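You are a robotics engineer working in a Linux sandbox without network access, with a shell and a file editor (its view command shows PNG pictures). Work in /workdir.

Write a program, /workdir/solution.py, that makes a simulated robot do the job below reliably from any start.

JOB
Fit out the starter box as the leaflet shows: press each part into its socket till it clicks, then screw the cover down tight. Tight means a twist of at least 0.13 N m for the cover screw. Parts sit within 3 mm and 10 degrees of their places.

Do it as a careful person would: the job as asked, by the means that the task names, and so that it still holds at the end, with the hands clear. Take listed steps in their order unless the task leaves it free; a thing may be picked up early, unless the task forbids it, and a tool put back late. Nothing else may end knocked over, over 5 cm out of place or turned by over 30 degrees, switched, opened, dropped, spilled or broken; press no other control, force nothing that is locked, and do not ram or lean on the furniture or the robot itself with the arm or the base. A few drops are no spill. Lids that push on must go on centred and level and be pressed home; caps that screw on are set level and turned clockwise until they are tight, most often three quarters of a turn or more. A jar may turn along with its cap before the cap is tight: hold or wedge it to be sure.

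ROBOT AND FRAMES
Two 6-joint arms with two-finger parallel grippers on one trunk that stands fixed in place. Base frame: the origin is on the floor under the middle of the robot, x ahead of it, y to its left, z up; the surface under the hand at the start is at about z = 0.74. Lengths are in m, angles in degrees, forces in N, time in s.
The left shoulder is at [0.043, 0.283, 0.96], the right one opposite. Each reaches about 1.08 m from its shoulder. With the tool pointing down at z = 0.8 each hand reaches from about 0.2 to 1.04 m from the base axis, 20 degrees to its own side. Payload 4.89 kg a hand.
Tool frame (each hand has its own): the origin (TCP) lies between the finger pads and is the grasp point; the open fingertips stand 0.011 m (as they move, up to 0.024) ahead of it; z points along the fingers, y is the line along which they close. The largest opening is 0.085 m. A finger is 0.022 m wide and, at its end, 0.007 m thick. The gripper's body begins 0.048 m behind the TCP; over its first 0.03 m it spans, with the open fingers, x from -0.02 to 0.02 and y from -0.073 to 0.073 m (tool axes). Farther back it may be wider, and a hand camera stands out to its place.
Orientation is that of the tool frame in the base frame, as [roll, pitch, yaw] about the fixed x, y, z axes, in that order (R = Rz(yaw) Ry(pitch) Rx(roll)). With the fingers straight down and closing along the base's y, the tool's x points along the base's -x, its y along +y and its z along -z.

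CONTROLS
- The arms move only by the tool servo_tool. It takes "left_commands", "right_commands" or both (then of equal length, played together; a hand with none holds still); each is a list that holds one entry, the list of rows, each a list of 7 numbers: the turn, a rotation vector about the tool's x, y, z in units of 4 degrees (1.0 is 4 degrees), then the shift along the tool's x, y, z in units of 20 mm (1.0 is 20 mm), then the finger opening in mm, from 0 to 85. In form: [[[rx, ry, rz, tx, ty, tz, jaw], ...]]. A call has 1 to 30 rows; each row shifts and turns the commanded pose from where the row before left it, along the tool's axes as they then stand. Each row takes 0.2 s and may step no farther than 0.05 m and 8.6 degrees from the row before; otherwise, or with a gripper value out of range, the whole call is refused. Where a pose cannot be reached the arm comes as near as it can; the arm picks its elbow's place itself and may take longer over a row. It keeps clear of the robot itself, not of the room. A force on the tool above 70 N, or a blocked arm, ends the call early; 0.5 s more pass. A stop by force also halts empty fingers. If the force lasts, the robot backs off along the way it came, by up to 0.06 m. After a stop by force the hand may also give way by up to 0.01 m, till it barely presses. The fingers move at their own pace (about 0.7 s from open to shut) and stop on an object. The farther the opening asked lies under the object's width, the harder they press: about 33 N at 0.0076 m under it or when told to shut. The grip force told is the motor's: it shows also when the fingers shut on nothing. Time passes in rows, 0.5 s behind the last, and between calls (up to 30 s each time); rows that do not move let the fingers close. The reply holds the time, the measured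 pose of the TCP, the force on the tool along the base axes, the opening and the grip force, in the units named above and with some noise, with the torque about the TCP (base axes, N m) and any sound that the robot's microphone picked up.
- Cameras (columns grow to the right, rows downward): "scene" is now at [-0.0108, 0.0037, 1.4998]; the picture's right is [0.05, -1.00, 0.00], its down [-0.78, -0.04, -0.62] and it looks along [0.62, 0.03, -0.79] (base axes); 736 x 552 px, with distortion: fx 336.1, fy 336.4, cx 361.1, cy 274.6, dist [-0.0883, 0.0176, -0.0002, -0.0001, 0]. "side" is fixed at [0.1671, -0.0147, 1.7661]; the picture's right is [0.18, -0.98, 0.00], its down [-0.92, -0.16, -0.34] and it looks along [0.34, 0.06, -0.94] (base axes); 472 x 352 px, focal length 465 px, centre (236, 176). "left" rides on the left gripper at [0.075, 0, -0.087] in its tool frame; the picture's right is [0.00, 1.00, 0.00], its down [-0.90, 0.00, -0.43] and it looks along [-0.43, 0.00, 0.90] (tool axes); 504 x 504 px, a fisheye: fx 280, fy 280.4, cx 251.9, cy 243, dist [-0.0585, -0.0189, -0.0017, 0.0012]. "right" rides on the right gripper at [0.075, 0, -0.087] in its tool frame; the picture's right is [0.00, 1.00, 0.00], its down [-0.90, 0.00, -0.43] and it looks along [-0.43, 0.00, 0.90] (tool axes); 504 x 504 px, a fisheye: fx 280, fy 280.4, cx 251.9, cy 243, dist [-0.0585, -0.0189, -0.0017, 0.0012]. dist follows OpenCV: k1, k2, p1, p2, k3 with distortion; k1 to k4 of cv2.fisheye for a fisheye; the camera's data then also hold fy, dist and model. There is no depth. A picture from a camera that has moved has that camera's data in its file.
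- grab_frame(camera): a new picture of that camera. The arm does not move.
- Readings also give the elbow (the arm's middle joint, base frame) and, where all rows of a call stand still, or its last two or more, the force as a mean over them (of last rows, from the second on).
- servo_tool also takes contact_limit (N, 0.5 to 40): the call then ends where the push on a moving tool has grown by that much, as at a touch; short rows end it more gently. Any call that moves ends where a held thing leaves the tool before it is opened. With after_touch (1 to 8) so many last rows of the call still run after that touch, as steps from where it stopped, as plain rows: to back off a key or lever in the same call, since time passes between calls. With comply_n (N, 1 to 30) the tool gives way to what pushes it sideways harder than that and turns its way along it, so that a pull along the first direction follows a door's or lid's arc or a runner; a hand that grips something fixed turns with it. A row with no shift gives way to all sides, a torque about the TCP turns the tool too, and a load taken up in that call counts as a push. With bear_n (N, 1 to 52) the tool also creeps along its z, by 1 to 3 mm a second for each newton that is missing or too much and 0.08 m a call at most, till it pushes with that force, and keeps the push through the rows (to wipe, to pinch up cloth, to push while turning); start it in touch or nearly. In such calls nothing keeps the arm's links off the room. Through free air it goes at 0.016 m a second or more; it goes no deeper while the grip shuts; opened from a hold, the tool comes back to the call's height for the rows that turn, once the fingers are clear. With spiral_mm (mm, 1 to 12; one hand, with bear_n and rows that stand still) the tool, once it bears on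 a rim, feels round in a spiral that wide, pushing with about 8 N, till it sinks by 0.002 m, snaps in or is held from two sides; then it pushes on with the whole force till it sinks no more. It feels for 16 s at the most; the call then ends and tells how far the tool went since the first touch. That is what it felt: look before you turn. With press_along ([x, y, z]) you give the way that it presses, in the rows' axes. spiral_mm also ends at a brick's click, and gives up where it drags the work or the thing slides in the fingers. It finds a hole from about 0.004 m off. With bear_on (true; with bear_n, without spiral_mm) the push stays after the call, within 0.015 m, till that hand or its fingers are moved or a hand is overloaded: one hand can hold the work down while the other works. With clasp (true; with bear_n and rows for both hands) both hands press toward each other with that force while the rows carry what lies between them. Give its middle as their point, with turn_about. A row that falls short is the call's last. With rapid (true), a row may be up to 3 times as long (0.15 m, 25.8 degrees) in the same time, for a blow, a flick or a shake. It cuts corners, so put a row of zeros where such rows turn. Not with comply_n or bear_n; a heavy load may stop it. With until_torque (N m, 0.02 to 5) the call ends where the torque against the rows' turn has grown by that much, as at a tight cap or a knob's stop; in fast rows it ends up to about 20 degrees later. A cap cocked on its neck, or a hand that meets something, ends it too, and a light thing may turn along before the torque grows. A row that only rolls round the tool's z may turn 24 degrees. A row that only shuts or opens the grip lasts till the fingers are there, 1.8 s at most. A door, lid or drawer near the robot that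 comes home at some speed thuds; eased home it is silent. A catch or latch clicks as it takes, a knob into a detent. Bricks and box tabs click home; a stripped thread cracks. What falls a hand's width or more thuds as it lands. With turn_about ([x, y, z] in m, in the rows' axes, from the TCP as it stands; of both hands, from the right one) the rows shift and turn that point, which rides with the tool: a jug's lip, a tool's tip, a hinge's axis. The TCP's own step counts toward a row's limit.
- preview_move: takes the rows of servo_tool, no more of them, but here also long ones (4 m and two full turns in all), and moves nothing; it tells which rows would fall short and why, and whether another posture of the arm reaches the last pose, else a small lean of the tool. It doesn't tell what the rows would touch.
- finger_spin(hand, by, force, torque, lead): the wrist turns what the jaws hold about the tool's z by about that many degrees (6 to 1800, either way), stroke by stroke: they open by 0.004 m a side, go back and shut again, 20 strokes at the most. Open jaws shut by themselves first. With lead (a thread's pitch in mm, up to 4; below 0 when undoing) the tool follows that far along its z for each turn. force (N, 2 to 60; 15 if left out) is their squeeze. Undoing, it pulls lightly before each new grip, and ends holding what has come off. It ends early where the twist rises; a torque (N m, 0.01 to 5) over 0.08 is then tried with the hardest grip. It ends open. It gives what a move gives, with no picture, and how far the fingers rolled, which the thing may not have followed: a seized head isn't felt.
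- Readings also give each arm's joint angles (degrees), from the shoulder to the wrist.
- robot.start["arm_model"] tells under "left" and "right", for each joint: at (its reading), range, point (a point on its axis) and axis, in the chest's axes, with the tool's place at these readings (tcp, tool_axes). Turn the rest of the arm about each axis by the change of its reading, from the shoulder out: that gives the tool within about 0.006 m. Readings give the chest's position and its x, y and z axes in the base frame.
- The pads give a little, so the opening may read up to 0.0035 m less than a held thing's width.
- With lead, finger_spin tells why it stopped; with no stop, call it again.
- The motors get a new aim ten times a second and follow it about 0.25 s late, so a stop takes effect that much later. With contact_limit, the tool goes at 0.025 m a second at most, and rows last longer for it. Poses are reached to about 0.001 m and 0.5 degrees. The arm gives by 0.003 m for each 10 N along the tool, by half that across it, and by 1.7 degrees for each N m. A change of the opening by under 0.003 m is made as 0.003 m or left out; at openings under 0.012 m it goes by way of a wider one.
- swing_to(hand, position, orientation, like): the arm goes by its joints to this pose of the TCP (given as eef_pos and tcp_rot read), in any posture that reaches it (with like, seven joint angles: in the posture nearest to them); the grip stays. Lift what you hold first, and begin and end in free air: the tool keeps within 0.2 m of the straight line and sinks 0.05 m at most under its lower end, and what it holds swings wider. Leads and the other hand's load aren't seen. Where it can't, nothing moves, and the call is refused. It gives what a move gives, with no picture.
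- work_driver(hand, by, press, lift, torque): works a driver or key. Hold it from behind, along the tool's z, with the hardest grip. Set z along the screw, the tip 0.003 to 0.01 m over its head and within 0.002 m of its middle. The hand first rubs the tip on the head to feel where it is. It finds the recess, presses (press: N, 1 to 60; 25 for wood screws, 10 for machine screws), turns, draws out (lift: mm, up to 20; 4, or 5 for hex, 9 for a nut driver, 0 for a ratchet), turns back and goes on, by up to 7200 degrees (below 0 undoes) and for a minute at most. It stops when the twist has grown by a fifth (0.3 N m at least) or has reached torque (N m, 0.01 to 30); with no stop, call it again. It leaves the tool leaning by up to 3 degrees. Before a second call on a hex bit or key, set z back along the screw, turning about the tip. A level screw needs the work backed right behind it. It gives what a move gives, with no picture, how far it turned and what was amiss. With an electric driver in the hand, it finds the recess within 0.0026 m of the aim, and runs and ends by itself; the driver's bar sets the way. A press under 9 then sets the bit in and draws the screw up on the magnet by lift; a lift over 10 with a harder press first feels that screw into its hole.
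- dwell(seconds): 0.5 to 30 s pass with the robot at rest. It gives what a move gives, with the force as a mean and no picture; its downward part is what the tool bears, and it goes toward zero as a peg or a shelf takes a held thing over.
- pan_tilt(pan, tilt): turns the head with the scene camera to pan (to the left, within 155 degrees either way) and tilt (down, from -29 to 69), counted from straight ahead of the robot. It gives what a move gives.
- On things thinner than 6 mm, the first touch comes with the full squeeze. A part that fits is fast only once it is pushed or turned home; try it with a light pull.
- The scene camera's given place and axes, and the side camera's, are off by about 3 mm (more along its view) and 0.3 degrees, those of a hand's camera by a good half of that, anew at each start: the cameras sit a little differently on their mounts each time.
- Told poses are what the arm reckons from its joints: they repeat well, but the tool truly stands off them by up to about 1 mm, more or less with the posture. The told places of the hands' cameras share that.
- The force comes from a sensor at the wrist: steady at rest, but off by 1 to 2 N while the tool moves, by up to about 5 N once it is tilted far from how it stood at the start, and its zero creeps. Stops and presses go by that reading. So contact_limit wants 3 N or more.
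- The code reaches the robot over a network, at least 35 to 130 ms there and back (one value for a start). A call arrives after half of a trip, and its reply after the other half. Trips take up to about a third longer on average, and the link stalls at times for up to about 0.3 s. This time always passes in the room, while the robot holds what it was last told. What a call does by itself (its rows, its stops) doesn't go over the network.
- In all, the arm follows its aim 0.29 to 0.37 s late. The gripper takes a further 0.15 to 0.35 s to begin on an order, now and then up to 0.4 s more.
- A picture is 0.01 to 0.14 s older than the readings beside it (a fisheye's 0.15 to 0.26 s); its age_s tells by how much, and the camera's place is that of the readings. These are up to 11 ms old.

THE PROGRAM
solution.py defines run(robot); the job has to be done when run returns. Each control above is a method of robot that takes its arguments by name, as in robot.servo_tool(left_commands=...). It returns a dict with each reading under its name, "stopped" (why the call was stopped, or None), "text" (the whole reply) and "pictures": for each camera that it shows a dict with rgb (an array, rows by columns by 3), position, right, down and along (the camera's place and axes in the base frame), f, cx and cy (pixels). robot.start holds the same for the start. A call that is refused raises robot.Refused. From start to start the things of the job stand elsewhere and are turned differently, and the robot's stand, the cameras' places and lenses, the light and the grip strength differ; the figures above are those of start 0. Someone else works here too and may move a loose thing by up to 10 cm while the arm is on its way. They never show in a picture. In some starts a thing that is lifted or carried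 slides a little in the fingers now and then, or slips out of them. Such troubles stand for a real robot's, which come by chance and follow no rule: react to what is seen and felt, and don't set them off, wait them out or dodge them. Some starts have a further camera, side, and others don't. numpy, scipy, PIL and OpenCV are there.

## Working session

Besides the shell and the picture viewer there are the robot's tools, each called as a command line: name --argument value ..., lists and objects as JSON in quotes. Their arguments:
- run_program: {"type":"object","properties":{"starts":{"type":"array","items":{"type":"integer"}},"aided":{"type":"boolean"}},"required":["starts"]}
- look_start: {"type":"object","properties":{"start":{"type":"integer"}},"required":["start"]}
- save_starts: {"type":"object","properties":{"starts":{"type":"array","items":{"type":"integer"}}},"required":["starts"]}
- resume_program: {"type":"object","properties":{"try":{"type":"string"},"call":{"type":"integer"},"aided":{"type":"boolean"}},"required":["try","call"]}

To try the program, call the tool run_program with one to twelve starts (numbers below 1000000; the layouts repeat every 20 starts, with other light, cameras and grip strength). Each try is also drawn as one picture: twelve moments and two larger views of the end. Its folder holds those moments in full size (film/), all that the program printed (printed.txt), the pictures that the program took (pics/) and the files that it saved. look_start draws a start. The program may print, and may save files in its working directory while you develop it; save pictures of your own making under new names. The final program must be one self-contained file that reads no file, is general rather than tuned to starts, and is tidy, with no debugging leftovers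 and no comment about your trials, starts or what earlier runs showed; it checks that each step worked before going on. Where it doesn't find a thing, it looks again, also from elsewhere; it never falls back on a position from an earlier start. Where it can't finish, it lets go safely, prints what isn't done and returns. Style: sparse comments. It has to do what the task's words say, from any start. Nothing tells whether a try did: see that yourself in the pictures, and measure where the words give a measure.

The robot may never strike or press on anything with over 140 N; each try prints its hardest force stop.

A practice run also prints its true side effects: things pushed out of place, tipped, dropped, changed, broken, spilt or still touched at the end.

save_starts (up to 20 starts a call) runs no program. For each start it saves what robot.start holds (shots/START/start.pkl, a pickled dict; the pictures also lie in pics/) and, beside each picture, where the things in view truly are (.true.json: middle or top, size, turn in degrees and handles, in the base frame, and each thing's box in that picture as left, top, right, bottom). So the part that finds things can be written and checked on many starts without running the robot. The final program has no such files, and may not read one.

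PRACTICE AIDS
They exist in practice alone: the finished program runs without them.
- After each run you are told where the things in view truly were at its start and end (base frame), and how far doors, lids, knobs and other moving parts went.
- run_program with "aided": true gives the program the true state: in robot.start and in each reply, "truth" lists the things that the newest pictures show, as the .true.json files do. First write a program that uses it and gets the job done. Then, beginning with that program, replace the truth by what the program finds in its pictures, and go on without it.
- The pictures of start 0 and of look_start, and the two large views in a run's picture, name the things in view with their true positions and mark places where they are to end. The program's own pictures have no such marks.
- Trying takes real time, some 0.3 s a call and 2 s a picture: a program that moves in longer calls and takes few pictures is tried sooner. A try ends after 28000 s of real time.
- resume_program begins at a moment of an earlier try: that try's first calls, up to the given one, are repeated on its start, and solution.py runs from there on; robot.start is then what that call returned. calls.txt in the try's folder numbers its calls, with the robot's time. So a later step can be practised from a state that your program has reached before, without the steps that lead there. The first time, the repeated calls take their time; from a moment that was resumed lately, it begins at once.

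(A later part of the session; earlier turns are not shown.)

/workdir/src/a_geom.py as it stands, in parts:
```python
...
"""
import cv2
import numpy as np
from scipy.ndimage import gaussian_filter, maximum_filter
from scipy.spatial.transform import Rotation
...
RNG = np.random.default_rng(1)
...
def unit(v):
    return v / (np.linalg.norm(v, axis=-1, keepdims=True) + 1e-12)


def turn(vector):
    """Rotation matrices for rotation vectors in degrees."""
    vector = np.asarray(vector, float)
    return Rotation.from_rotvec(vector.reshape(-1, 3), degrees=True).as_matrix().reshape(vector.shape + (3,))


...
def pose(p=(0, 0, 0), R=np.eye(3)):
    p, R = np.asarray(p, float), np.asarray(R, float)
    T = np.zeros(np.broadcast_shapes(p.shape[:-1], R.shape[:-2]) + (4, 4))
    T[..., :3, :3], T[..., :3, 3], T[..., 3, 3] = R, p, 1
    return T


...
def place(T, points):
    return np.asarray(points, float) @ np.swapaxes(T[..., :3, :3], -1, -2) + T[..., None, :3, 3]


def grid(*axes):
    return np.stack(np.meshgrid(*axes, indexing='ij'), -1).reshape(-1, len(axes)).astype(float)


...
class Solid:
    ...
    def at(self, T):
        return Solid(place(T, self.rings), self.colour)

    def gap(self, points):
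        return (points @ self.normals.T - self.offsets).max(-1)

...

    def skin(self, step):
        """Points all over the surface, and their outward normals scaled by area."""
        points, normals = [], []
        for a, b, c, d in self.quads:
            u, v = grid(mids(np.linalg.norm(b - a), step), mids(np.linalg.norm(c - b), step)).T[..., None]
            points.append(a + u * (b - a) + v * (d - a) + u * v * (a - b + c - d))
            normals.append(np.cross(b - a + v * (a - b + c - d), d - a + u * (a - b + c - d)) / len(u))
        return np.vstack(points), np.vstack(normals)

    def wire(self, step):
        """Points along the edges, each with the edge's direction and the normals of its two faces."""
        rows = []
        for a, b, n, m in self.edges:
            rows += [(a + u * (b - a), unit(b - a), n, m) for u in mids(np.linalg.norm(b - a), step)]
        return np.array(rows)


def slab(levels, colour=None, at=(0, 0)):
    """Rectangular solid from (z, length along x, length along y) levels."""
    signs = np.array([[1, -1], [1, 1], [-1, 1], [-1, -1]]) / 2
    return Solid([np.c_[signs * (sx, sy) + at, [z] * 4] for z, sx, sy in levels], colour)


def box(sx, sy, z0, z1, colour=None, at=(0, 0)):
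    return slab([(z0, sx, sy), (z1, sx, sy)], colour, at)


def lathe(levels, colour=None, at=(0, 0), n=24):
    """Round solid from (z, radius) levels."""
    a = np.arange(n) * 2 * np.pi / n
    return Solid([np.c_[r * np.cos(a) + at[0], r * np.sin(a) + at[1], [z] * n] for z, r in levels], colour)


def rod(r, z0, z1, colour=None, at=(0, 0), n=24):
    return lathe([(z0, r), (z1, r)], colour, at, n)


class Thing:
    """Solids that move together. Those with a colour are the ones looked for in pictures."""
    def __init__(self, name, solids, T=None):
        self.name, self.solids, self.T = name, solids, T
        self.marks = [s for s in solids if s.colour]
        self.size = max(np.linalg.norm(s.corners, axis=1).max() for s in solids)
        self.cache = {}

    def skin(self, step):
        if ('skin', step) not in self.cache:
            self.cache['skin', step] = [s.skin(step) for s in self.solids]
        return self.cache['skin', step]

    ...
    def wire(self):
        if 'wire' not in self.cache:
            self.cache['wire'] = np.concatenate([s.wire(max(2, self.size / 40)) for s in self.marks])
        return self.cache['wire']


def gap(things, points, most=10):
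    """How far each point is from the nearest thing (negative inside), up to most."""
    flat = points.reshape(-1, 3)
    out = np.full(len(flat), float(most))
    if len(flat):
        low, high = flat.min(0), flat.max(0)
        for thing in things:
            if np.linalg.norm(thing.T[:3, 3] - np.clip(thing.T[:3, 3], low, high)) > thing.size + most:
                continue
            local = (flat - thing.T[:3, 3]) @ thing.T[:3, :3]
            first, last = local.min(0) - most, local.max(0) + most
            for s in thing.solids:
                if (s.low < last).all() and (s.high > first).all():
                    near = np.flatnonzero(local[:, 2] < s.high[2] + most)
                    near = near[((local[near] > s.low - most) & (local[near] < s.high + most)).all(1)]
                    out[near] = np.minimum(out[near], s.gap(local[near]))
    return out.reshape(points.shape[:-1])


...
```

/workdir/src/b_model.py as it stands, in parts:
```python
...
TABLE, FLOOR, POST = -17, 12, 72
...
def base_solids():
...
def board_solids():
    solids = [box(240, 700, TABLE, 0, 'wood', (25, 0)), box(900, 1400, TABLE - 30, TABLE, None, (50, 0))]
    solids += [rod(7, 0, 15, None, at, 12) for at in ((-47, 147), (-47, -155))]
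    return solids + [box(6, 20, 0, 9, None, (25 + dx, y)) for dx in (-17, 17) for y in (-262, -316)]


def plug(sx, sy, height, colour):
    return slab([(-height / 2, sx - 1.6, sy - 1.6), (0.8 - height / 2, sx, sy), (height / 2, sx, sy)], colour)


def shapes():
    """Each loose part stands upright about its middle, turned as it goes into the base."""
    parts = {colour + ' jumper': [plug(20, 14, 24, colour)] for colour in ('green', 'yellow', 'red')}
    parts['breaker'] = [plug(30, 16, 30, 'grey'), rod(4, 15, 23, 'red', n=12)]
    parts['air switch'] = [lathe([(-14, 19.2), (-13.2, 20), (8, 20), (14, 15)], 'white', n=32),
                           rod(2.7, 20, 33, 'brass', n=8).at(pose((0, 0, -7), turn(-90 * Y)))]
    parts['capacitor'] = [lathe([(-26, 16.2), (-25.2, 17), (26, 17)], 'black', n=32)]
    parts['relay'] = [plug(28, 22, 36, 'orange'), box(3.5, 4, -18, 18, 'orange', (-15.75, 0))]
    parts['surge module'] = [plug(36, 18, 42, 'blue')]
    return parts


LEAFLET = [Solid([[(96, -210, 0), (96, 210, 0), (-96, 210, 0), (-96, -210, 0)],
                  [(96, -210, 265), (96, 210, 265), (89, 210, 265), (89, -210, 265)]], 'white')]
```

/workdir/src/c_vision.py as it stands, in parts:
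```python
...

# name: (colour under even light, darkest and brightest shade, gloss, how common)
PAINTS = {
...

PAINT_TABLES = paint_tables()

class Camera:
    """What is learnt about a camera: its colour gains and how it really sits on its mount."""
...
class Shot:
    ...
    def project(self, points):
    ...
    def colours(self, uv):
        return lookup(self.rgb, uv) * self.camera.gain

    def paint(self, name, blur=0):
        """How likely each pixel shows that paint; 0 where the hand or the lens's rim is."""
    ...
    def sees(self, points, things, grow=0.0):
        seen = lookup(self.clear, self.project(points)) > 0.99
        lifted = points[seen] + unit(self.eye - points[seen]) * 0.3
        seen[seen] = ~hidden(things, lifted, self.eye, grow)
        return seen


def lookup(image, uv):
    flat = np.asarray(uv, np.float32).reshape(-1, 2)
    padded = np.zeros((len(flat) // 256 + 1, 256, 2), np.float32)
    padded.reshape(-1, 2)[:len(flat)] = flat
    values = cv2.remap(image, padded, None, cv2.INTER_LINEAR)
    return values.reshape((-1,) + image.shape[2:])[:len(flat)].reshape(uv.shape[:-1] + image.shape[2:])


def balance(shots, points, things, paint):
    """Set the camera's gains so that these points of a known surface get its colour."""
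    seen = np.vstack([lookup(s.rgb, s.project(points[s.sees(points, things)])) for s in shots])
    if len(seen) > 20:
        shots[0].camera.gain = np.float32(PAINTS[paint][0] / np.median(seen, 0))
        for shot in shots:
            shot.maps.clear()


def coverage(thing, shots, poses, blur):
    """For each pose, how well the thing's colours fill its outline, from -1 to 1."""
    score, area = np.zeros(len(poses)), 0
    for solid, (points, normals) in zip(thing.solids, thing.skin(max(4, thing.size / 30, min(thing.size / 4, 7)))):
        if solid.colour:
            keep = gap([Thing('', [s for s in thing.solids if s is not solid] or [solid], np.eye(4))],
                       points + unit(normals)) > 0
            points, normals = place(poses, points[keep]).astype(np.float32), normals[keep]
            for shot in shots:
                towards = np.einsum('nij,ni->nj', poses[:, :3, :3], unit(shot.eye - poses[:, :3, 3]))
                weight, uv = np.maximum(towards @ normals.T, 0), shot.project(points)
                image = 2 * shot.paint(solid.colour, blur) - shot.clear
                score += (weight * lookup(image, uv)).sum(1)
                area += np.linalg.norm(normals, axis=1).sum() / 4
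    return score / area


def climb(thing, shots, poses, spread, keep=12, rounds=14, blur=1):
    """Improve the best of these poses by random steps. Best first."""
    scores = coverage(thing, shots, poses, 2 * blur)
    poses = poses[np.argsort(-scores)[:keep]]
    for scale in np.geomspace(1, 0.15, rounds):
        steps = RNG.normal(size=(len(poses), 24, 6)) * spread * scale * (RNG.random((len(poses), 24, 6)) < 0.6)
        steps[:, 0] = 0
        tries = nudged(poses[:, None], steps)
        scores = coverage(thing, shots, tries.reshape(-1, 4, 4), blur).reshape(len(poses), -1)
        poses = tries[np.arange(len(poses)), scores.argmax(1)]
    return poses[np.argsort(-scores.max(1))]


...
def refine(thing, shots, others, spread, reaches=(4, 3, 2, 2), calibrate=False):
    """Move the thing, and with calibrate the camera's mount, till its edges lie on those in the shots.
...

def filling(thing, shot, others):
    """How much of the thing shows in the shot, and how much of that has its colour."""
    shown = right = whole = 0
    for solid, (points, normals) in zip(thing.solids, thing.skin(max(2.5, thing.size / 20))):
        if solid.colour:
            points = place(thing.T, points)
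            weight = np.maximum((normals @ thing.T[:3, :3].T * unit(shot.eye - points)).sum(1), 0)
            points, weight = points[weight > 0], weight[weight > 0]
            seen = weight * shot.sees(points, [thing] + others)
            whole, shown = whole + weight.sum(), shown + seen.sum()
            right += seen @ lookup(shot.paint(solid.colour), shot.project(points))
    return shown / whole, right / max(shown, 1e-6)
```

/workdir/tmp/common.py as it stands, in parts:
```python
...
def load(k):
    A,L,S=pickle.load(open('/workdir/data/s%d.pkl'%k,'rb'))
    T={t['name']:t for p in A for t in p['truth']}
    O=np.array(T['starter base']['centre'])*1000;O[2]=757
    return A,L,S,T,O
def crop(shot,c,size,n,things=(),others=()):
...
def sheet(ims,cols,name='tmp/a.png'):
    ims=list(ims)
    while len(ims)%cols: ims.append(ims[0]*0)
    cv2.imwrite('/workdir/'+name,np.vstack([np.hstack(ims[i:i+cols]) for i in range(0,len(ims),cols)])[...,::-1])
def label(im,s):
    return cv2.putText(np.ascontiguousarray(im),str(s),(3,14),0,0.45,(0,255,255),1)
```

View /workdir/tmp/a.png

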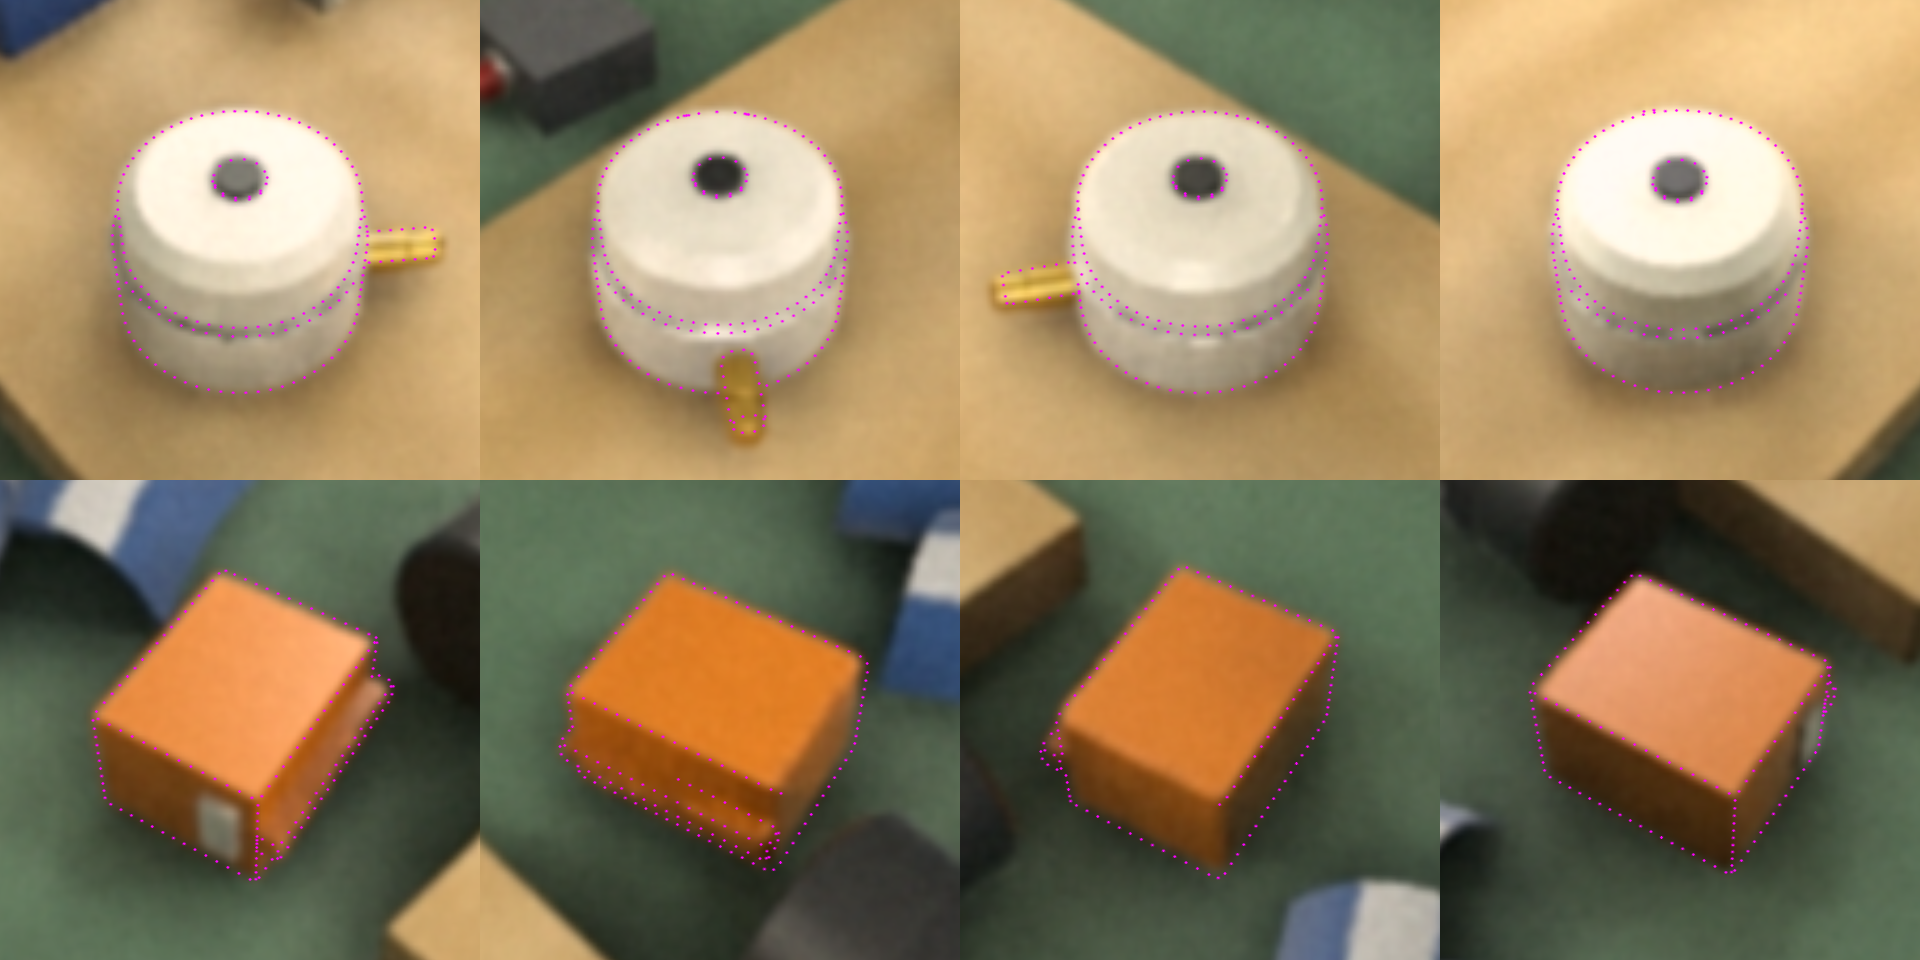

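```bash
cd /workdir && python - <<'E'
s=open('src/b_model.py').read()
s=s.replace("""[lathe([(-14, 19.2), (-13.2, 20), (8, 20), (14, 15)], 'white', n=32),
                           rod(2.7, 20, 33, 'brass', n=8).at(pose((0, 0, -7), turn(-90 * Y)))]""","""[lathe([(-14, 19.2), (-13.2, 19.9), (2, 19.9), (10, 18.4), (14, 14.5)], 'white', n=32),
                           rod(2.5, 20, 32, 'brass', n=8).at(pose((0, 0, -4), turn(-90 * Y)))]""")
open('src/b_model.py','w').write(s)
E
export OMP_NUM_THREADS=1 OPENBLAS_NUM_THREADS=1; python tmp/gt.py 0 1 2 3 4 5 6 7 8 9 > tmp/o1 & python tmp/gt.py 10 11 12 13 14 15 16 17 18 19 >tmp/o2; wait; cat tmp/o1 tmp/o2 | cut -d'|' -f1,6 | tr '\n' ' '
cat > tmp/t6.py <<'E'
exec(open('tmp/common.py').read())
cals=pickle.load(open('tmp/cals.pkl','rb')); G={**pickle.load(open('tmp/gt0.pkl','rb')),**pickle.load(open('tmp/gt10.pkl','rb'))}
D={}
def add(n,c,m=150):
    if len(c): D.setdefault(n,[]).append(c[RNG.permutation(len(c))[:m]])
for k in range(20):
    A,L,S,T,O=load(k); cam=Camera(); cam.mount,cam.gain,B=cals[k,0]
    base=Thing('base',base_solids(),B); board=Thing('board',board_solids(),B)
    lf=T['starter box leaflet']; leaf=Thing('leaflet',LEAFLET,pose(np.r_[np.array(lf['centre'][:2])*1000,740],turn(Z*(lf['yaw']+90))))
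    P=[Thing(n,v,G[k,n]) for n,v in shapes().items()]
    junk=Thing('j',[box(56,20,0,20,at=(25,y)) for y in(-262,-316)]+[rod(13,0,30,at=(-47,y)) for y in(147,-155)]+[box(300,250,-17,60,at=(100,-530)),box(260,200,0,85,at=(25,260)),box(150,240,0,14)],B)
    W=[base,board,leaf,junk]+P
    for p in A[:11]:
        s=Shot(p,cam,True)
        for t in P:
            for so,(pt,nr) in zip(t.solids,t.skin(2.5)):
                wr=so.wire(1)[:,0] if len(so.rings[0])==4 else np.vstack([so.rings[0],so.rings[-1]])
                X_=place(t.T,pt); f=(unit(nr)@t.T[:3,:3].T*unit(s.eye-X_)).sum(1)
                ok=(f>0.35)&s.sees(X_,[w for w in W if w is not t],1.5)&s.sees(X_,[t])
                if so is t.solids[0]: ok&=np.linalg.norm(pt[:,None]-wr,axis=2).min(1)>2.5
                else: ok&=f>0.6
                if t.name!='capacitor' and t.name!='air switch' or t.name=='capacitor': ok&=(abs(pt[:,2])<t.solids[0].high[2]-.1)|(so is not t.solids[0])
                if so is t.solids[0] or so.colour=='brass': add(so.colour,s.colours(s.project(X_[ok])),60)
            near=t.T[:3,3]+RNG.uniform(-1,1,(150,3))*(t.size+15)
            for n,z in(('wood',0),('table',-17)):
                near[:,2]=B[2,3]+z+1.6; add(n,s.colours(s.project(near[s.sees(near,W,1.5)&((gap([Thing('',board.solids[:1],B)],near-3*Z)<-1)==(z==0))])),25)
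        pt,nr=board.skin(5)[0]; X_=place(B,pt+unit(nr)*1.6); ok=(nr[:,2]==0)&(abs(pt[:,2]+8.5)<4)&((unit(nr)*unit(s.eye-X_)).sum(1)>0.3)&s.sees(X_,W,1.5); add('wood',s.colours(s.project(X_[ok])),30)
        X_=place(B,grid(np.arange(-56,57,4),np.arange(-100,101,4),[13.6])); add('pcb',s.colours(s.project(X_[s.sees(X_,W[:3],1.5)])),60)
        pt,nr=leaf.skin(15)[0]; X_=place(leaf.T,pt+unit(nr)*2); c=s.colours(s.project(X_[(nr[:,0]<0)&s.sees(X_,W,1.5)])); add('paper',c[c.sum(1)>450],30)
        X_=place(B,np.array([[25+dx,y,18] for dx in(-8,-4,0,4,8) for y in(-262,-316)],float)); add('cream',s.colours(s.project(X_[s.sees(X_,P+[base],1.5)])))
        X_=place(B,np.array([[25+dx,y,17] for dx in(-22,-19,19,22) for y in(-262,-316)],float)); add('brass',s.colours(s.project(X_[s.sees(X_,P+[base],1.5)])))
D={n:np.vstack(v) for n,v in D.items()}; pickle.dump(D,open('tmp/colours.pkl','wb'))
ims=[]
for n,c in D.items():
    print(n,len(c),np.percentile(c.mean(1),[1,10,50,90,99]),np.median(c,0))
    im=np.full((330,660,3),20,np.uint8); v=c.mean(1)
    for j,(a,b) in enumerate(((c[:,0]-c[:,1],0),(c[:,1]-c[:,2],330))):
        im[np.clip(329-v,0,329).astype(int),np.clip(a*.9+130+b,b,b+329).astype(int)]=np.clip(c*.6+100,0,255); im[:,130+b]=90
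    ims.append(label(im,n))
sheet(ims,3)
E
python tmp/t6.py
```

```text
 0 | air 0.54 0.9 -1   1 | air 0.68 1.3 1   2 | air 0.62 0.5 1   3 | air 0.65 0.4 3   4 | air 0.59 1.1 2   5 | air 0.70 0.6 1   6 | air 0.62 0.6 2   7 | air 0.71 0.5 2   8 | air 0.74 1.7 4   9 | air 0.65 2.1 1  10 | air 0.58 0.8 2  11 | air 0.59 0.5 1  12 | air 0.64 0.6 0  13 | air 0.64 1.2 -1  14 | air 0.72 0.8 1  15 | air 0.70 1.4 1  16 | air 0.72 1.8 2  17 | air 0.70 0.7 0  18 | air 0.65 1.0 2  19 | air 0.64 0.4 1  orange 6644 [ 48.48  73.36 133.17 159.93 210.58] [229.55 128.36  41.45]
wood 21873 [ 80.9  120.66 158.27 184.78 205.82] [202.02 164.94 107.65]
table 14340 [ 37.39  66.51  97.93 133.77 152.63] [ 94.14 113.19  86.82]
blue 8303 [ 41.34  71.64 117.25 144.95 196.6 ] [ 68.87 108.52 174.04]
pcb 12457 [ 28.81  46.67  71.1  135.06 189.48] [59.86 91.11 61.8 ]
paper 4740 [155.62 189.78 224.87 250.12 267.82] [243.46 229.47 201.86]
cream 1388 [169.45 198.41 222.41 248.19 266.38] [253.51 231.56 182.58]
brass 2377 [ 83.61 102.96 129.61 166.49 197.27] [183.59 142.53  62.51]
green 5046 [ 29.21  42.91 119.63 150.29 166.02] [ 93.78 173.45  90.6 ]
yellow 4547 [ 46.27  74.93 188.69 216.24 234.59] [271.06 223.61  63.62]
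red 5136 [ 37.82  56.94 132.18 158.73 177.05] [240.17  82.32  70.03]
grey 7934 [ 40.03  61.76 105.42 125.53 160.7 ] [108.38 106.72 100.96]
black 7546 [ 25.32  38.05  59.52  93.48 138.09] [63.81 60.89 53.82]
white 8308 [ 47.91  92.05 169.93 259.09 282.7 ] [186.74 173.57 149.91]
```

View /workdir/tmp/a.png

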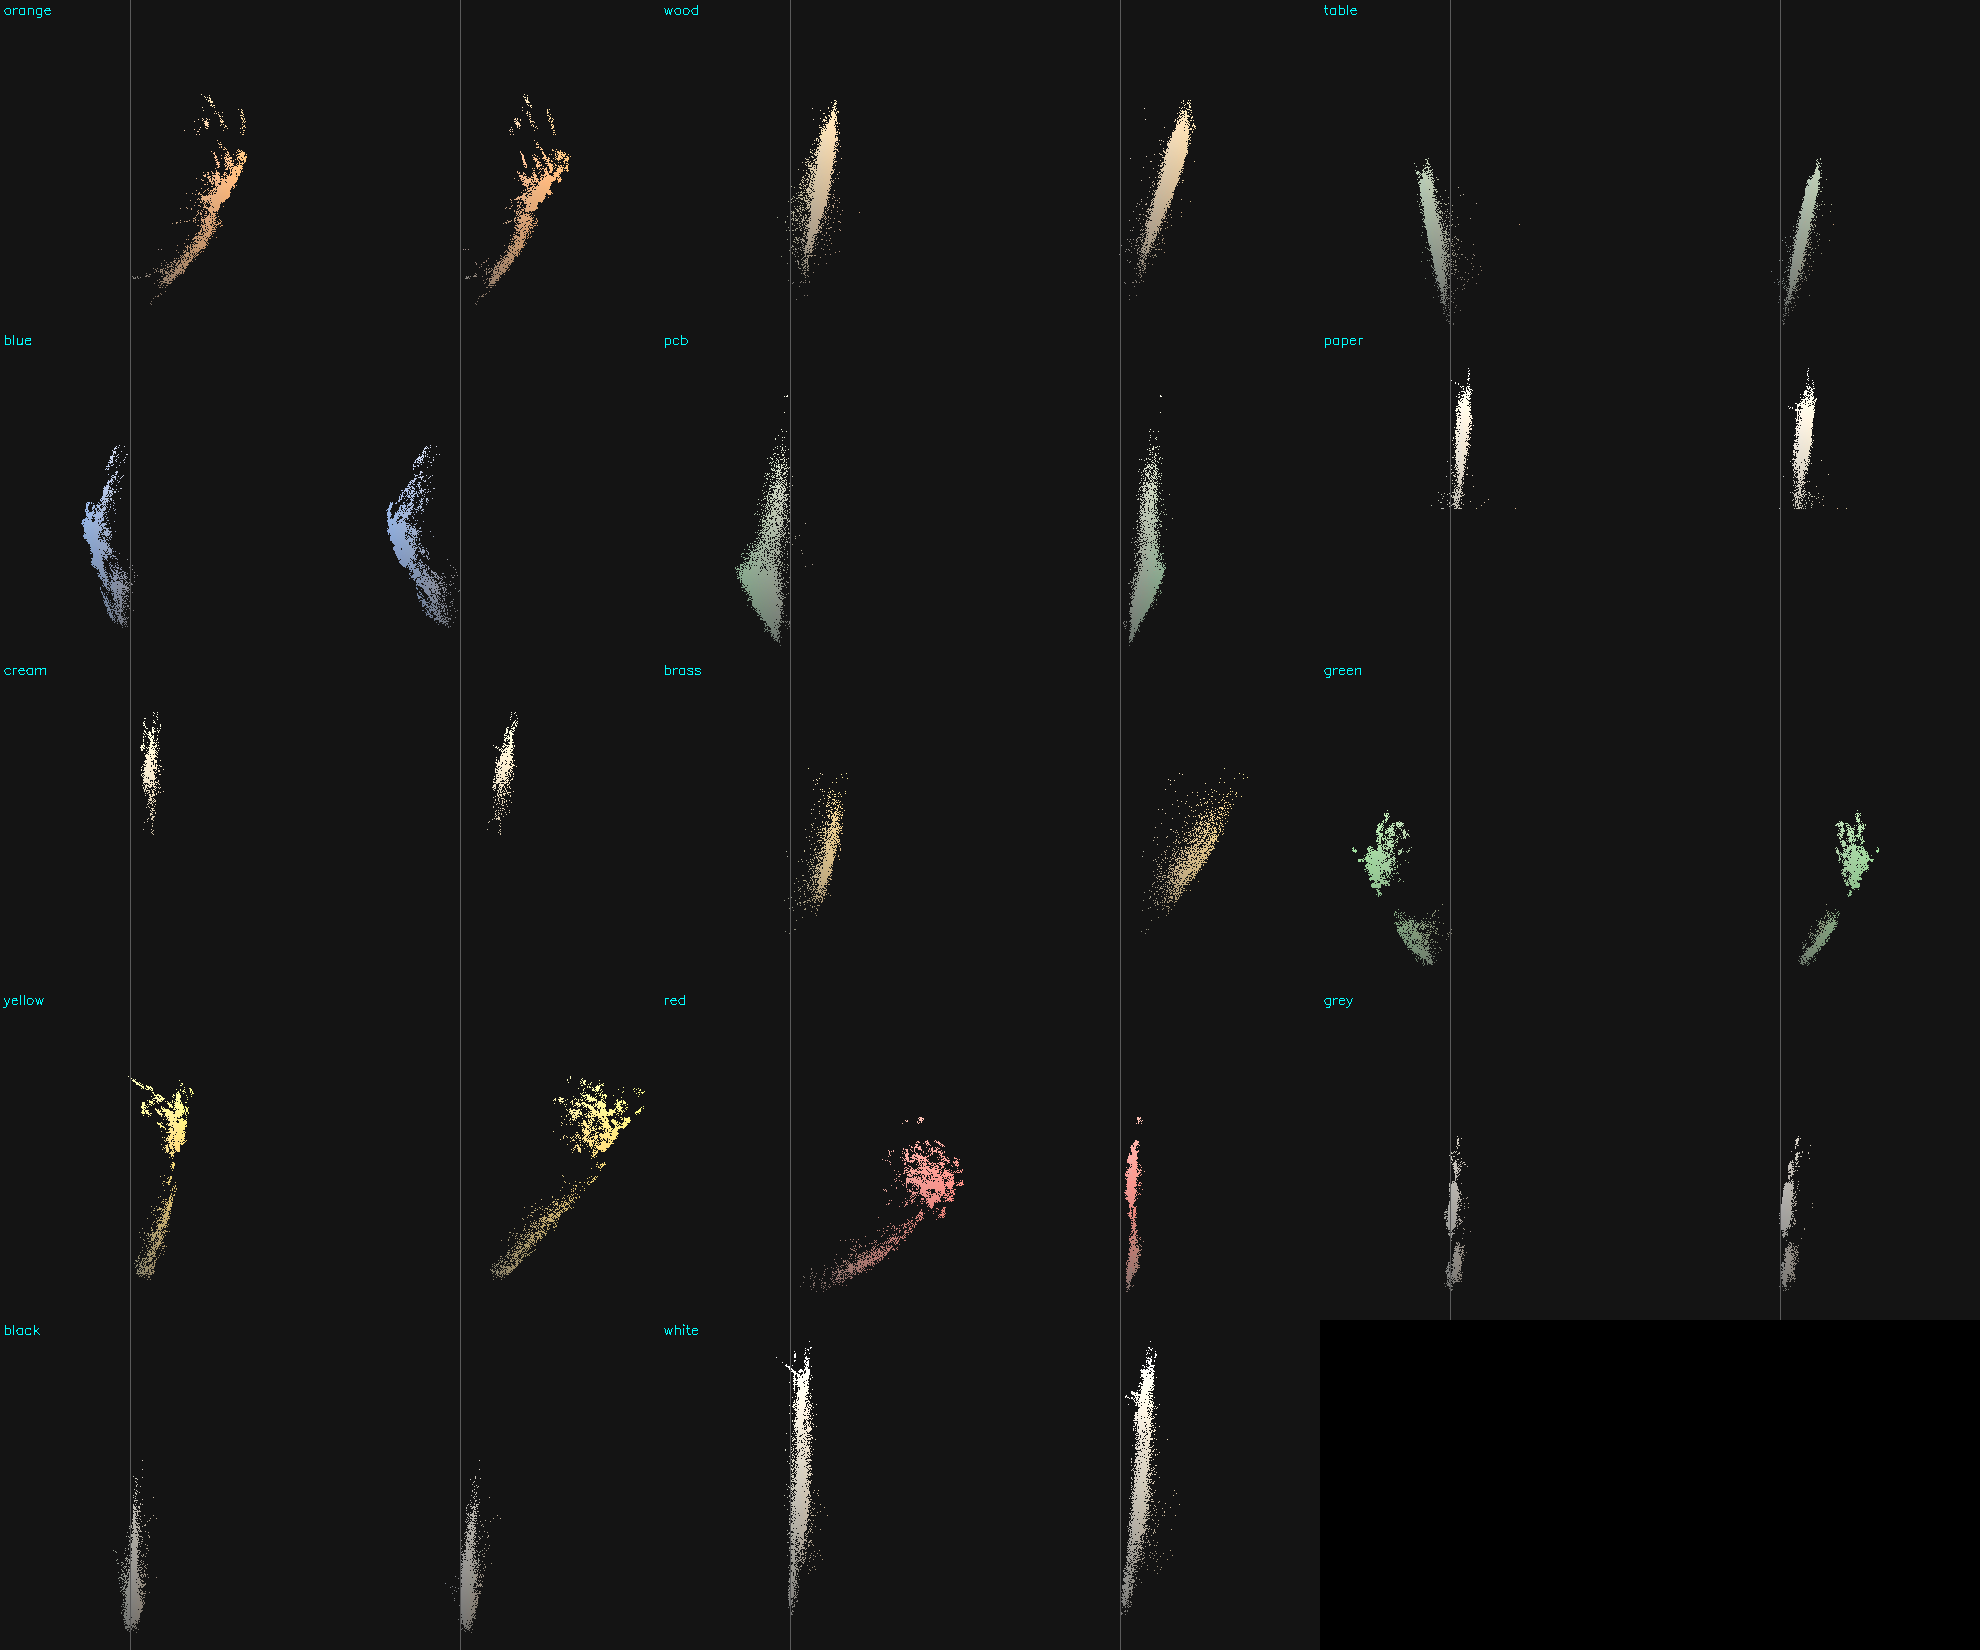

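```bash
cd /workdir && cat > tmp/t7.py <<'E'
exec(open('tmp/common.py').read())
D=pickle.load(open('tmp/colours.pkl','rb'))
D['pcb']=D['pcb'][D['pcb'].mean(1)<120]
D['white']=np.vstack([D['white'],D['paper'][:2000]]); del D['paper']
n=30000; r=np.random.default_rng(0); U=r.random((n,1)); E=r.exponential(1,(n,1)); N=r.normal(size=(n,3)); B=r.random((n,2))
def dens(v,k):
    sh=v[3]+(1-v[3])*U
    rgb=sh*v[:3]*np.exp((1-sh)*B@np.array([[.25,0,-.4],[-.2,0,-.15]])*v[5])+E*v[4]*np.array([1,.96,.88])
    rgb=rgb*(1+N*k)
    c=np.clip(rgb/5,0,63).astype(int)@(4096,64,1)
    return gaussian_filter((np.bincount(c,minlength=64**3)/n).astype(np.float32).reshape(64,64,64),0.5,truncate=3).ravel()
for name in sys.argv[1:]:
    c=D[name]; idx=np.clip(c/5,0,63).astype(int)@(4096,64,1)
    top=c[c.mean(1)>np.percentile(c.mean(1),70)]
    v=np.r_[np.median(top,0),.3,8,.7]; k=.018
    f=lambda v:np.log(dens(v,k)[idx]+3e-7).mean()
    best=f(v)
    for s in (1,.5,.25):
        for d in [np.r_[v[:3]*.06,0,0,0],np.r_[-8,-8,-8,0,4,0]]+list(np.diag([6,6,6,.08,4,.4])):
            for sg in(1,-1):
                while True:
                    w=v+sg*s*d
                    if w.min()<0 or w[3]>.9: break
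                    e=f(w)
                    if e>best+1e-3: v,best=w,e
                    else: break
    print(name,v,'%.2f'%best,'miss %.3f'%(dens(v,k)[idx]<1e-6).mean(),flush=True)
E
export OMP_NUM_THREADS=1 OPENBLAS_NUM_THREADS=1; python tmp/t7.py wood table pcb red yellow green orange > tmp/o1 & python tmp/t7.py blue brass cream white grey black; wait; cat tmp/o1
```

```text
blue [ 63.94 109.59 190.22   0.3   22.     0.1 ] -6.90 miss 0.013
brass [228.15 172.1   63.33   0.38  24.     0.1 ] -6.98 miss 0.022
cream [284.2  259.76 208.57   0.68  12.     0.7 ] -6.11 miss 0.006
white [275.27 259.2  236.81   0.16  21.     0.6 ] -7.02 miss 0.009
grey [118.44 115.8  113.39   0.3   20.     0.7 ] -5.58 miss 0.005
black [73.01 69.41 63.05  0.32 18.    0.9 ] -5.53 miss 0.017
wood [241.3  195.06 128.1    0.5   12.     0.5 ] -6.17 miss 0.023
table [131.64 161.48 125.27   0.3    8.     0.3 ] -5.63 miss 0.019
pcb [ 56.5  103.36  64.59   0.32  21.     0.3 ] -5.76 miss 0.004
red [248.26  64.44  53.94   0.3   32.     1.7 ] -7.56 miss 0.006
yellow [281.61 221.81  35.2    0.22  54.     0.9 ] -8.71 miss 0.043
green [ 85.81 180.83  88.29   0.24  26.     1.2 ] -7.21 miss 0.008
orange [277.28 146.72  36.7    0.3   20.     1.1 ] -7.29 miss 0.018
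```

```bash
cd /workdir && python - <<'E'
s=open('src/c_vision.py').read()
a=s.index("# name: (colour under"); b=s.index("PAINT_TABLES =")
s=s[:a]+'''# name: (colour in full light, deepest shade, gloss)
PAINTS = {
    'wood': ((240, 195, 128), 0.3, 10), 'table': ((132, 161, 126), 0.15, 6), 'pcb': ((56, 103, 65), 0.3, 21),
    'red': ((248, 64, 54), 0.22, 32), 'yellow': ((280, 222, 35), 0.2, 45), 'green': ((86, 181, 88), 0.2, 26),
    'orange': ((272, 144, 36), 0.22, 24), 'blue': ((64, 110, 190), 0.22, 22), 'brass': ((228, 172, 60), 0.3, 24),
    'cream': ((284, 260, 209), 0.6, 12), 'white': ((275, 259, 235), 0.35, 18), 'grey': ((118, 116, 112), 0.3, 18),
    'black': ((73, 70, 64), 0.3, 18)}
GROUNDS = {'wood': (200, 165, 110), 'table': (118, 146, 118)}


def paint_tables():
    """For each paint, how well each of 64 x 64 x 64 colours speaks for it."""
    density, n = {}, 200000
    for name, (colour, deepest, gloss) in PAINTS.items():
        shade = RNG.uniform(deepest, 1, (n, 1))
        bounce = np.exp((1 - shade) * RNG.random((n, 2)) @ [[0.17, 0, -0.28], [-0.14, 0, -0.1]])
        rgb = (shade * colour * bounce + RNG.exponential(gloss, (n, 1)) * (1, 0.96, 0.88)) * RNG.normal(1, 0.02, (n, 3))
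        counts = np.bincount(np.clip(rgb / 5, 0, 63).astype(int) @ (4096, 64, 1), minlength=64 ** 3)
        density[name] = gaussian_filter(counts.reshape(64, 64, 64) / n, 0.5).ravel()
    rival = {name: d * (1.5 if name in GROUNDS else 0.15) for name, d in density.items()}
    total = sum(rival.values()) + 1e-6
    return {name: np.float32(d / (d + total - rival[name])) for name, d in density.items()}


'''+s[b:]
s=s.replace("PAINTS[paint][0] / np","GROUNDS[paint] / np")
a=s.index("def coverage"); b=s.index("def climb")
s=s[:a]+'''def coverage(thing, shots, poses, blur):
    """For each pose, how well the thing's colours fill its outline, from about -1 to 1."""
    score, area = np.zeros(len(poses)), 0
    for colour, points, normals in thing.patches():
        points = place(poses, points).astype(np.float32)
        for shot in shots:
            towards = np.einsum('nij,ni->nj', poses[:, :3, :3], unit(shot.eye - poses[:, :3, 3]))
            values = lookup(2 * shot.paint(colour, blur) - shot.clear, shot.project(points))
            score += (np.maximum(towards @ normals.T, 0) * values).sum(1)
            area += np.linalg.norm(normals, axis=1).sum() / 4
    return score / area


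'''+s[b:]
a=s.index("def filling")
s=s[:a]+'''def filling(thing, shot, others):
    """How much of the thing shows in the shot, and how much of that has its colour."""
    shown = right = whole = 0
    for colour, points, normals in thing.patches():
        points = place(thing.T, points)
        weight = (normals @ thing.T[:3, :3].T * unit(shot.eye - points)).sum(1)
        points, weight = points[weight > 0], weight[weight > 0]
        seen = weight * (shot.sees(points, [thing]) & shot.sees(points, others, -1))
        whole, shown = whole + weight.sum(), shown + seen.sum()
        right += seen @ lookup(shot.paint(colour), shot.project(points))
    return shown / whole, right / max(shown, 1e-6)

'''
open('src/c_vision.py','w').write(s)

s=open('src/a_geom.py').read()
a=s.index("    def skin(self, step):\n        if ('skin'"); b=s.index("def gap(things")
s=s[:a]+'''    @cache
    def shell(self):
        return np.vstack([s.skin(max(3, self.size / 15))[0] for s in self.solids] + [s.corners for s in self.solids])

    @cache
    def wire(self):
        return np.concatenate([s.wire(max(2, self.size / 40)) for s in self.marks])

    @cache
    def patches(self):
        """Each colour with the points and normals of the outer surface that has it."""
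        parts = {}
        for solid in self.marks:
            points, normals = solid.skin(max(4.5, np.linalg.norm(solid.high - solid.low) / 16))
            free = np.all([s.gap(points + unit(normals)) > 0 for s in self.solids], 0)
            parts.setdefault(solid.colour, []).append(np.c_[points, normals][free])
        return [(colour, *np.hsplit(np.vstack(rows), 2)) for colour, rows in parts.items()]


'''+s[b:]
s=s.replace("        self.cache = {}\n","").replace("import cv2\n","from functools import cache\n\nimport cv2\n").replace(", maximum_filter","")
open('src/a_geom.py','w').write(s)

s=open('src/b_model.py').read()
s=s.replace("'steel'","'white'")
a=s.index("def plug"); b=s.index("LEAFLET =")
s=s[:a]+'''def plug(sx, sy, height, colour):
    return slab([(-height / 2, sx - 1.6, sy - 1.6), (0.8 - height / 2, sx, sy), (height / 2, sx, sy)], colour)


class Part(Thing):
    """A loose thing, drawn upright about the middle of its first solid, the body.

    seats: where it may go, in the base's frame. badge: points on the mark at its top end and points beside that mark.
    """

    def __init__(self, name, solids, seats, badge=None, keyed=False):
        super().__init__(name, solids)
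        self.body, self.seats, self.badge, self.keyed = Thing(name, solids[:1]), seats, badge, keyed
        self.half, self.round = solids[0].high, len(solids[0].rings[0]) > 4
        self.seated = False


def badge(x, sx, sy, z, beside):
    mark = grid(x + np.linspace(-sx, sx, 7) / 2, np.linspace(-sy, sy, 3) / 2, [z])
    return mark, np.vstack([mark + (*shift, 0) for shift in beside])


def plugs():
    def part(name, solids, x, y, *more):
        return Part(name, solids, [pose((x, y, FLOOR + solids[0].high[2]))], *more)

    stripe = badge(0, 11, 2, 12, [(0, 4.3), (0, -4.3)])
    nipple = rod(2.5, 20, 32, 'brass', n=8).at(pose((0, 0, -4), turn(-90 * Y)))
    switch = lathe([(-14, 19.2), (-13.2, 19.9), (2, 19.9), (10, 18.4), (14, 14.5)], 'white', n=32)
    can = lathe([(-26, 16.2), (-25.2, 17), (26, 17)], 'black', n=32)
    return [part('green jumper', [plug(20, 14, 24, 'green')], -34, -46, stripe),
            part('yellow jumper', [plug(20, 14, 24, 'yellow')], -34, -18, stripe),
            part('red jumper', [plug(20, 14, 24, 'red')], -34, 10, stripe),
            part('breaker', [plug(30, 16, 30, 'grey'), rod(4, 17, 23, 'red', n=12)], -33, -77),
            part('air switch', [switch, nipple], 30, 10, badge(0, 3, 3, 14, [(0, 9), (0, -9), (9, 0), (-9, 0)]), True),
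            part('capacitor', [can], 30, 64, badge(0, 16, 16, 26, [(0, 0)])),
            part('relay', [plug(28, 22, 36, 'orange'), box(3.5, 4, -18, 18, 'orange', (-15.75, 0))], 30, -38,
                 badge(-8.5, 3, 8, 18, [(8.5, 0), (15, 0)]), True),
            part('surge module', [plug(36, 18, 42, 'blue')], 30, -74, badge(0, 6, 7, 21, [(12, 0), (-12, 0)]))]


'''+s[b:]
open('src/b_model.py','w').write(s)
E
cat > src/d_find.py <<'E'

# ---------------------------------------------------------------- finding things

FLAT = np.array([1, 1, 0, 0, 0, 1])
ANY_TURN = Rotation.random(500, random_state=1).as_matrix()
RESTING = (turn(np.arange(0, 180, 15)[:, None, None] * Z) @ turn([0 * X, 90 * X, 90 * Y])).reshape(-1, 3, 3)


def match(thing, shots, others):
    """How much of what shows of the thing has its colour; None if too little shows."""
    shown, right = np.array([filling(thing, s, others) for s in shots]).T
    return shown @ right / shown.sum() if shown.sum() > 0.5 else None


def levelling(part, R):
    """The least turn (a vector, degrees) that lets the part rest on a flat top."""
    ups = [R[:, 2], unit(Z - R[2, 2] * R[:, 2])] if part.round else list(R.T)
    up = max(ups, key=lambda u: abs(u[2]))
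    return unit(np.cross(up * np.sign(up[2]), Z)) * np.degrees(np.arccos(min(1, abs(up[2]))))


def fit(part, shots, others, near):
    """Fit the part's whole pose near a point. Returns how well it fits, from 0 to 1."""
    body = part.body
    shots = sorted((s for s in shots if s.sees(near[None], others, -3)[0]), key=lambda s: np.linalg.norm(s.eye - near))[:6]
    if len(shots) < 2:
        return 0
    level = climb(body, shots, pose(near, RESTING), np.array([6, 6, 6, 0, 0, 0]), 3, 5)
    level = [climb(body, shots, pose(level[0, :3, 3], RESTING[k::3]), np.array([3, 3, 3, 0, 0, 10]), 2, 9)[0] for k in range(3)]
    free = climb(body, shots, pose(level[0][:3, 3], ANY_TURN), np.array([4, 4, 4, 14, 14, 14]), 10)
    results = []
    for T in level + list(free):
        corners = place(T, body.solids[0].corners)
        if len(results) < 7 and all(gap([Thing('', body.solids, U)], corners).max() > 1.5 for _, U in results):
            body.T = T
            share = refine(body, shots, others, [3, 3, 3, 6, 6, 6])
            clearance = gap(others, place(body.T, body.shell())).min()
            likely = np.exp(-max(0, abs(clearance) - 2) / 8) * (1 if np.linalg.norm(levelling(part, body.T[:3, :3])) < 5 else 0.9)
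            results.append((share * np.sqrt(match(body, shots, others) or 0) * likely, body.T))
    filled = coverage(body, shots, np.array([T for _, T in results]), 1)
    quality, part.T = results[np.argmax([q for q, _ in results] + 1.0 * filled)]
    return quality


def spots(colour, shots, others, area):
    """Places in the area (x, y, z axes of a grid) where all shots show that colour, likeliest first."""
    points = grid(*area).astype(np.float32)
    votes = seen = 0
    for shot in shots:
        uv = shot.project(points)
        votes, seen = votes + lookup(shot.paint(colour, 2.5), uv), seen + lookup(shot.clear, uv)
    score = (votes / np.maximum(seen, 2)).reshape([len(a) for a in area])
    score = (score - gaussian_filter(score.max(2), 5)[..., None]).ravel()
    keep = np.flatnonzero(score > 0.15)
    keep = keep[gap(others, points[keep], 6) > 4]
    found = []
    while len(keep) and len(found) < 6:
        found.append(points[keep[score[keep].argmax()]].astype(float))
        keep = keep[np.linalg.norm(points[keep] - found[-1], axis=1) > 30]
    return found


def search(part, shots, others, area):
    best = 0, None
    for near in spots(part.marks[0].colour, shots, others, area):
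        best = max(best, (fit(part, shots, others, near), part.T), key=lambda r: r[0])
        if best[0] > 0.5:
            break
    part.T = best[1]
    return best[0]

E
sed -i "s/for n,v in shapes().items()}/for n,v in []}; P={p.name:p for p in plugs()}/" tmp/t2.py
cat > tmp/t2.py <<'E'
exec(open('tmp/common.py').read())
cals=pickle.load(open('tmp/cals.pkl','rb')); G={**pickle.load(open('tmp/gt0.pkl','rb')),**pickle.load(open('tmp/gt10.pkl','rb'))}
ims=[]; res={}; Q={}
for k in map(int,sys.argv[1:]):
    A,L,S,T,O=load(k); s='%2d'%k; t0=time.time()
    cam=Camera(); cam.mount,cam.gain,B=cals[k,0]
    base=Thing('base',base_solids(),B); board=Thing('board',board_solids(),B)
    shots=[Shot(p,cam,True) for p in A[4:11]]
    lf=T['starter box leaflet']; leaf=Thing('leaflet',LEAFLET,pose(np.r_[np.array(lf['centre'][:2])*1000,740],turn(Z*(lf['yaw']+90))))
    others=[base,board,leaf]
    area=[O[0]+np.arange(-260,260,6),O[1]+np.arange(-480,300,6),O[2]+np.arange(-9,30,9)]
    P={p.name:p for p in plugs()}
    for n in ['green jumper','yellow jumper','red jumper','relay','surge module','air switch','capacitor','breaker']:
        t=P[n]; q=search(t,shots,others,area)
        if t.T is None: s+=' %s LOST'%n; continue
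        e=gap([Thing('',t.solids[:1],G[k,n])],place(t.T,t.solids[0].corners),300).max(); Q.setdefault(n,[]).append(q)
        if e>2.2:
            s+=' | %s %.2f %.1f'%(n[:3],q,e)
            c=G[k,n][:3,3]; v=sorted((x for x in shots if x.sees(c[None],[])[0]),key=lambda x:np.linalg.norm(x.eye-c)); t.body.T=t.T
            ims.append(label(np.hstack([crop(x,c,75,120,[t.body],others) for x in (v*4)[:4]]),'%d %d'%(k,len(v))))
        others.append(t)
    print(s,'%.0fs'%(time.time()-t0),flush=True)
for n in Q: print(n,np.sort(Q[n]))
if ims: sheet(ims,4,'tmp/g%s.png'%sys.argv[1])
E
cat > tmp/both.sh <<'E'
export OMP_NUM_THREADS=1 OPENBLAS_NUM_THREADS=1; python $1 0 1 2 3 4 5 6 7 8 9 > tmp/o1 2>&1 & python $1 10 11 12 13 14 15 16 17 18 19 >tmp/o2 2>&1; wait; cat tmp/o1 tmp/o2
python -c "
import cv2,numpy as np
cv2.imwrite('tmp/a.png',np.vstack([cv2.imread('tmp/g0.png'),cv2.imread('tmp/g10.png')]))"
E
sh tmp/both.sh tmp/t2.py
```

```text
 0 | air 0.12 300.0 10s
 1 6s
 2 5s
 3 5s
 4 | cap 0.51 3.1 4s
 5 6s
 6 5s
 7 9s
 8 8s
 9 8s
green jumper [0.64 0.65 0.7  0.72 0.74 0.74 0.76 0.77 0.77 0.78]
yellow jumper [0.63 0.63 0.64 0.65 0.67 0.68 0.69 0.7  0.71 0.74]
red jumper [0.66 0.69 0.69 0.71 0.73 0.74 0.75 0.78 0.79 0.84]
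relay [0.53 0.57 0.59 0.64 0.65 0.67 0.67 0.7  0.72 0.74]
surge module [0.64 0.66 0.69 0.71 0.71 0.73 0.74 0.75 0.76 0.77]
air switch [0.12 0.51 0.59 0.62 0.64 0.65 0.66 0.68 0.68 0.72]
capacitor [0.41 0.48 0.49 0.49 0.51 0.51 0.52 0.52 0.52 0.55]
breaker [0.41 0.52 0.54 0.56 0.59 0.6  0.64 0.64 0.73 0.77]
10 9s
11 9s
12 7s
13 | sur 0.62 2.4 | air 0.59 2.5 11s
14 | cap 0.17 300.0 8s
15 8s
16 4s
17 8s
18 6s
19 5s
green jumper [0.58 0.59 0.61 0.7  0.71 0.75 0.75 0.78 0.78 0.8 ]
yellow jumper [0.56 0.68 0.69 0.69 0.71 0.72 0.74 0.74 0.77 0.79]
red jumper [0.58 0.64 0.69 0.74 0.77 0.77 0.77 0.79 0.8  0.82]
relay [0.53 0.57 0.61 0.61 0.64 0.67 0.67 0.68 0.7  0.71]
surge module [0.62 0.65 0.67 0.68 0.72 0.73 0.75 0.78 0.78 0.8 ]
air switch [0.53 0.56 0.57 0.59 0.63 0.63 0.66 0.67 0.7  0.76]
capacitor [0.17 0.44 0.46 0.47 0.47 0.47 0.48 0.5  0.54 0.54]
breaker [0.48 0.5  0.53 0.57 0.6  0.66 0.67 0.68 0.69 0.7 ]
```

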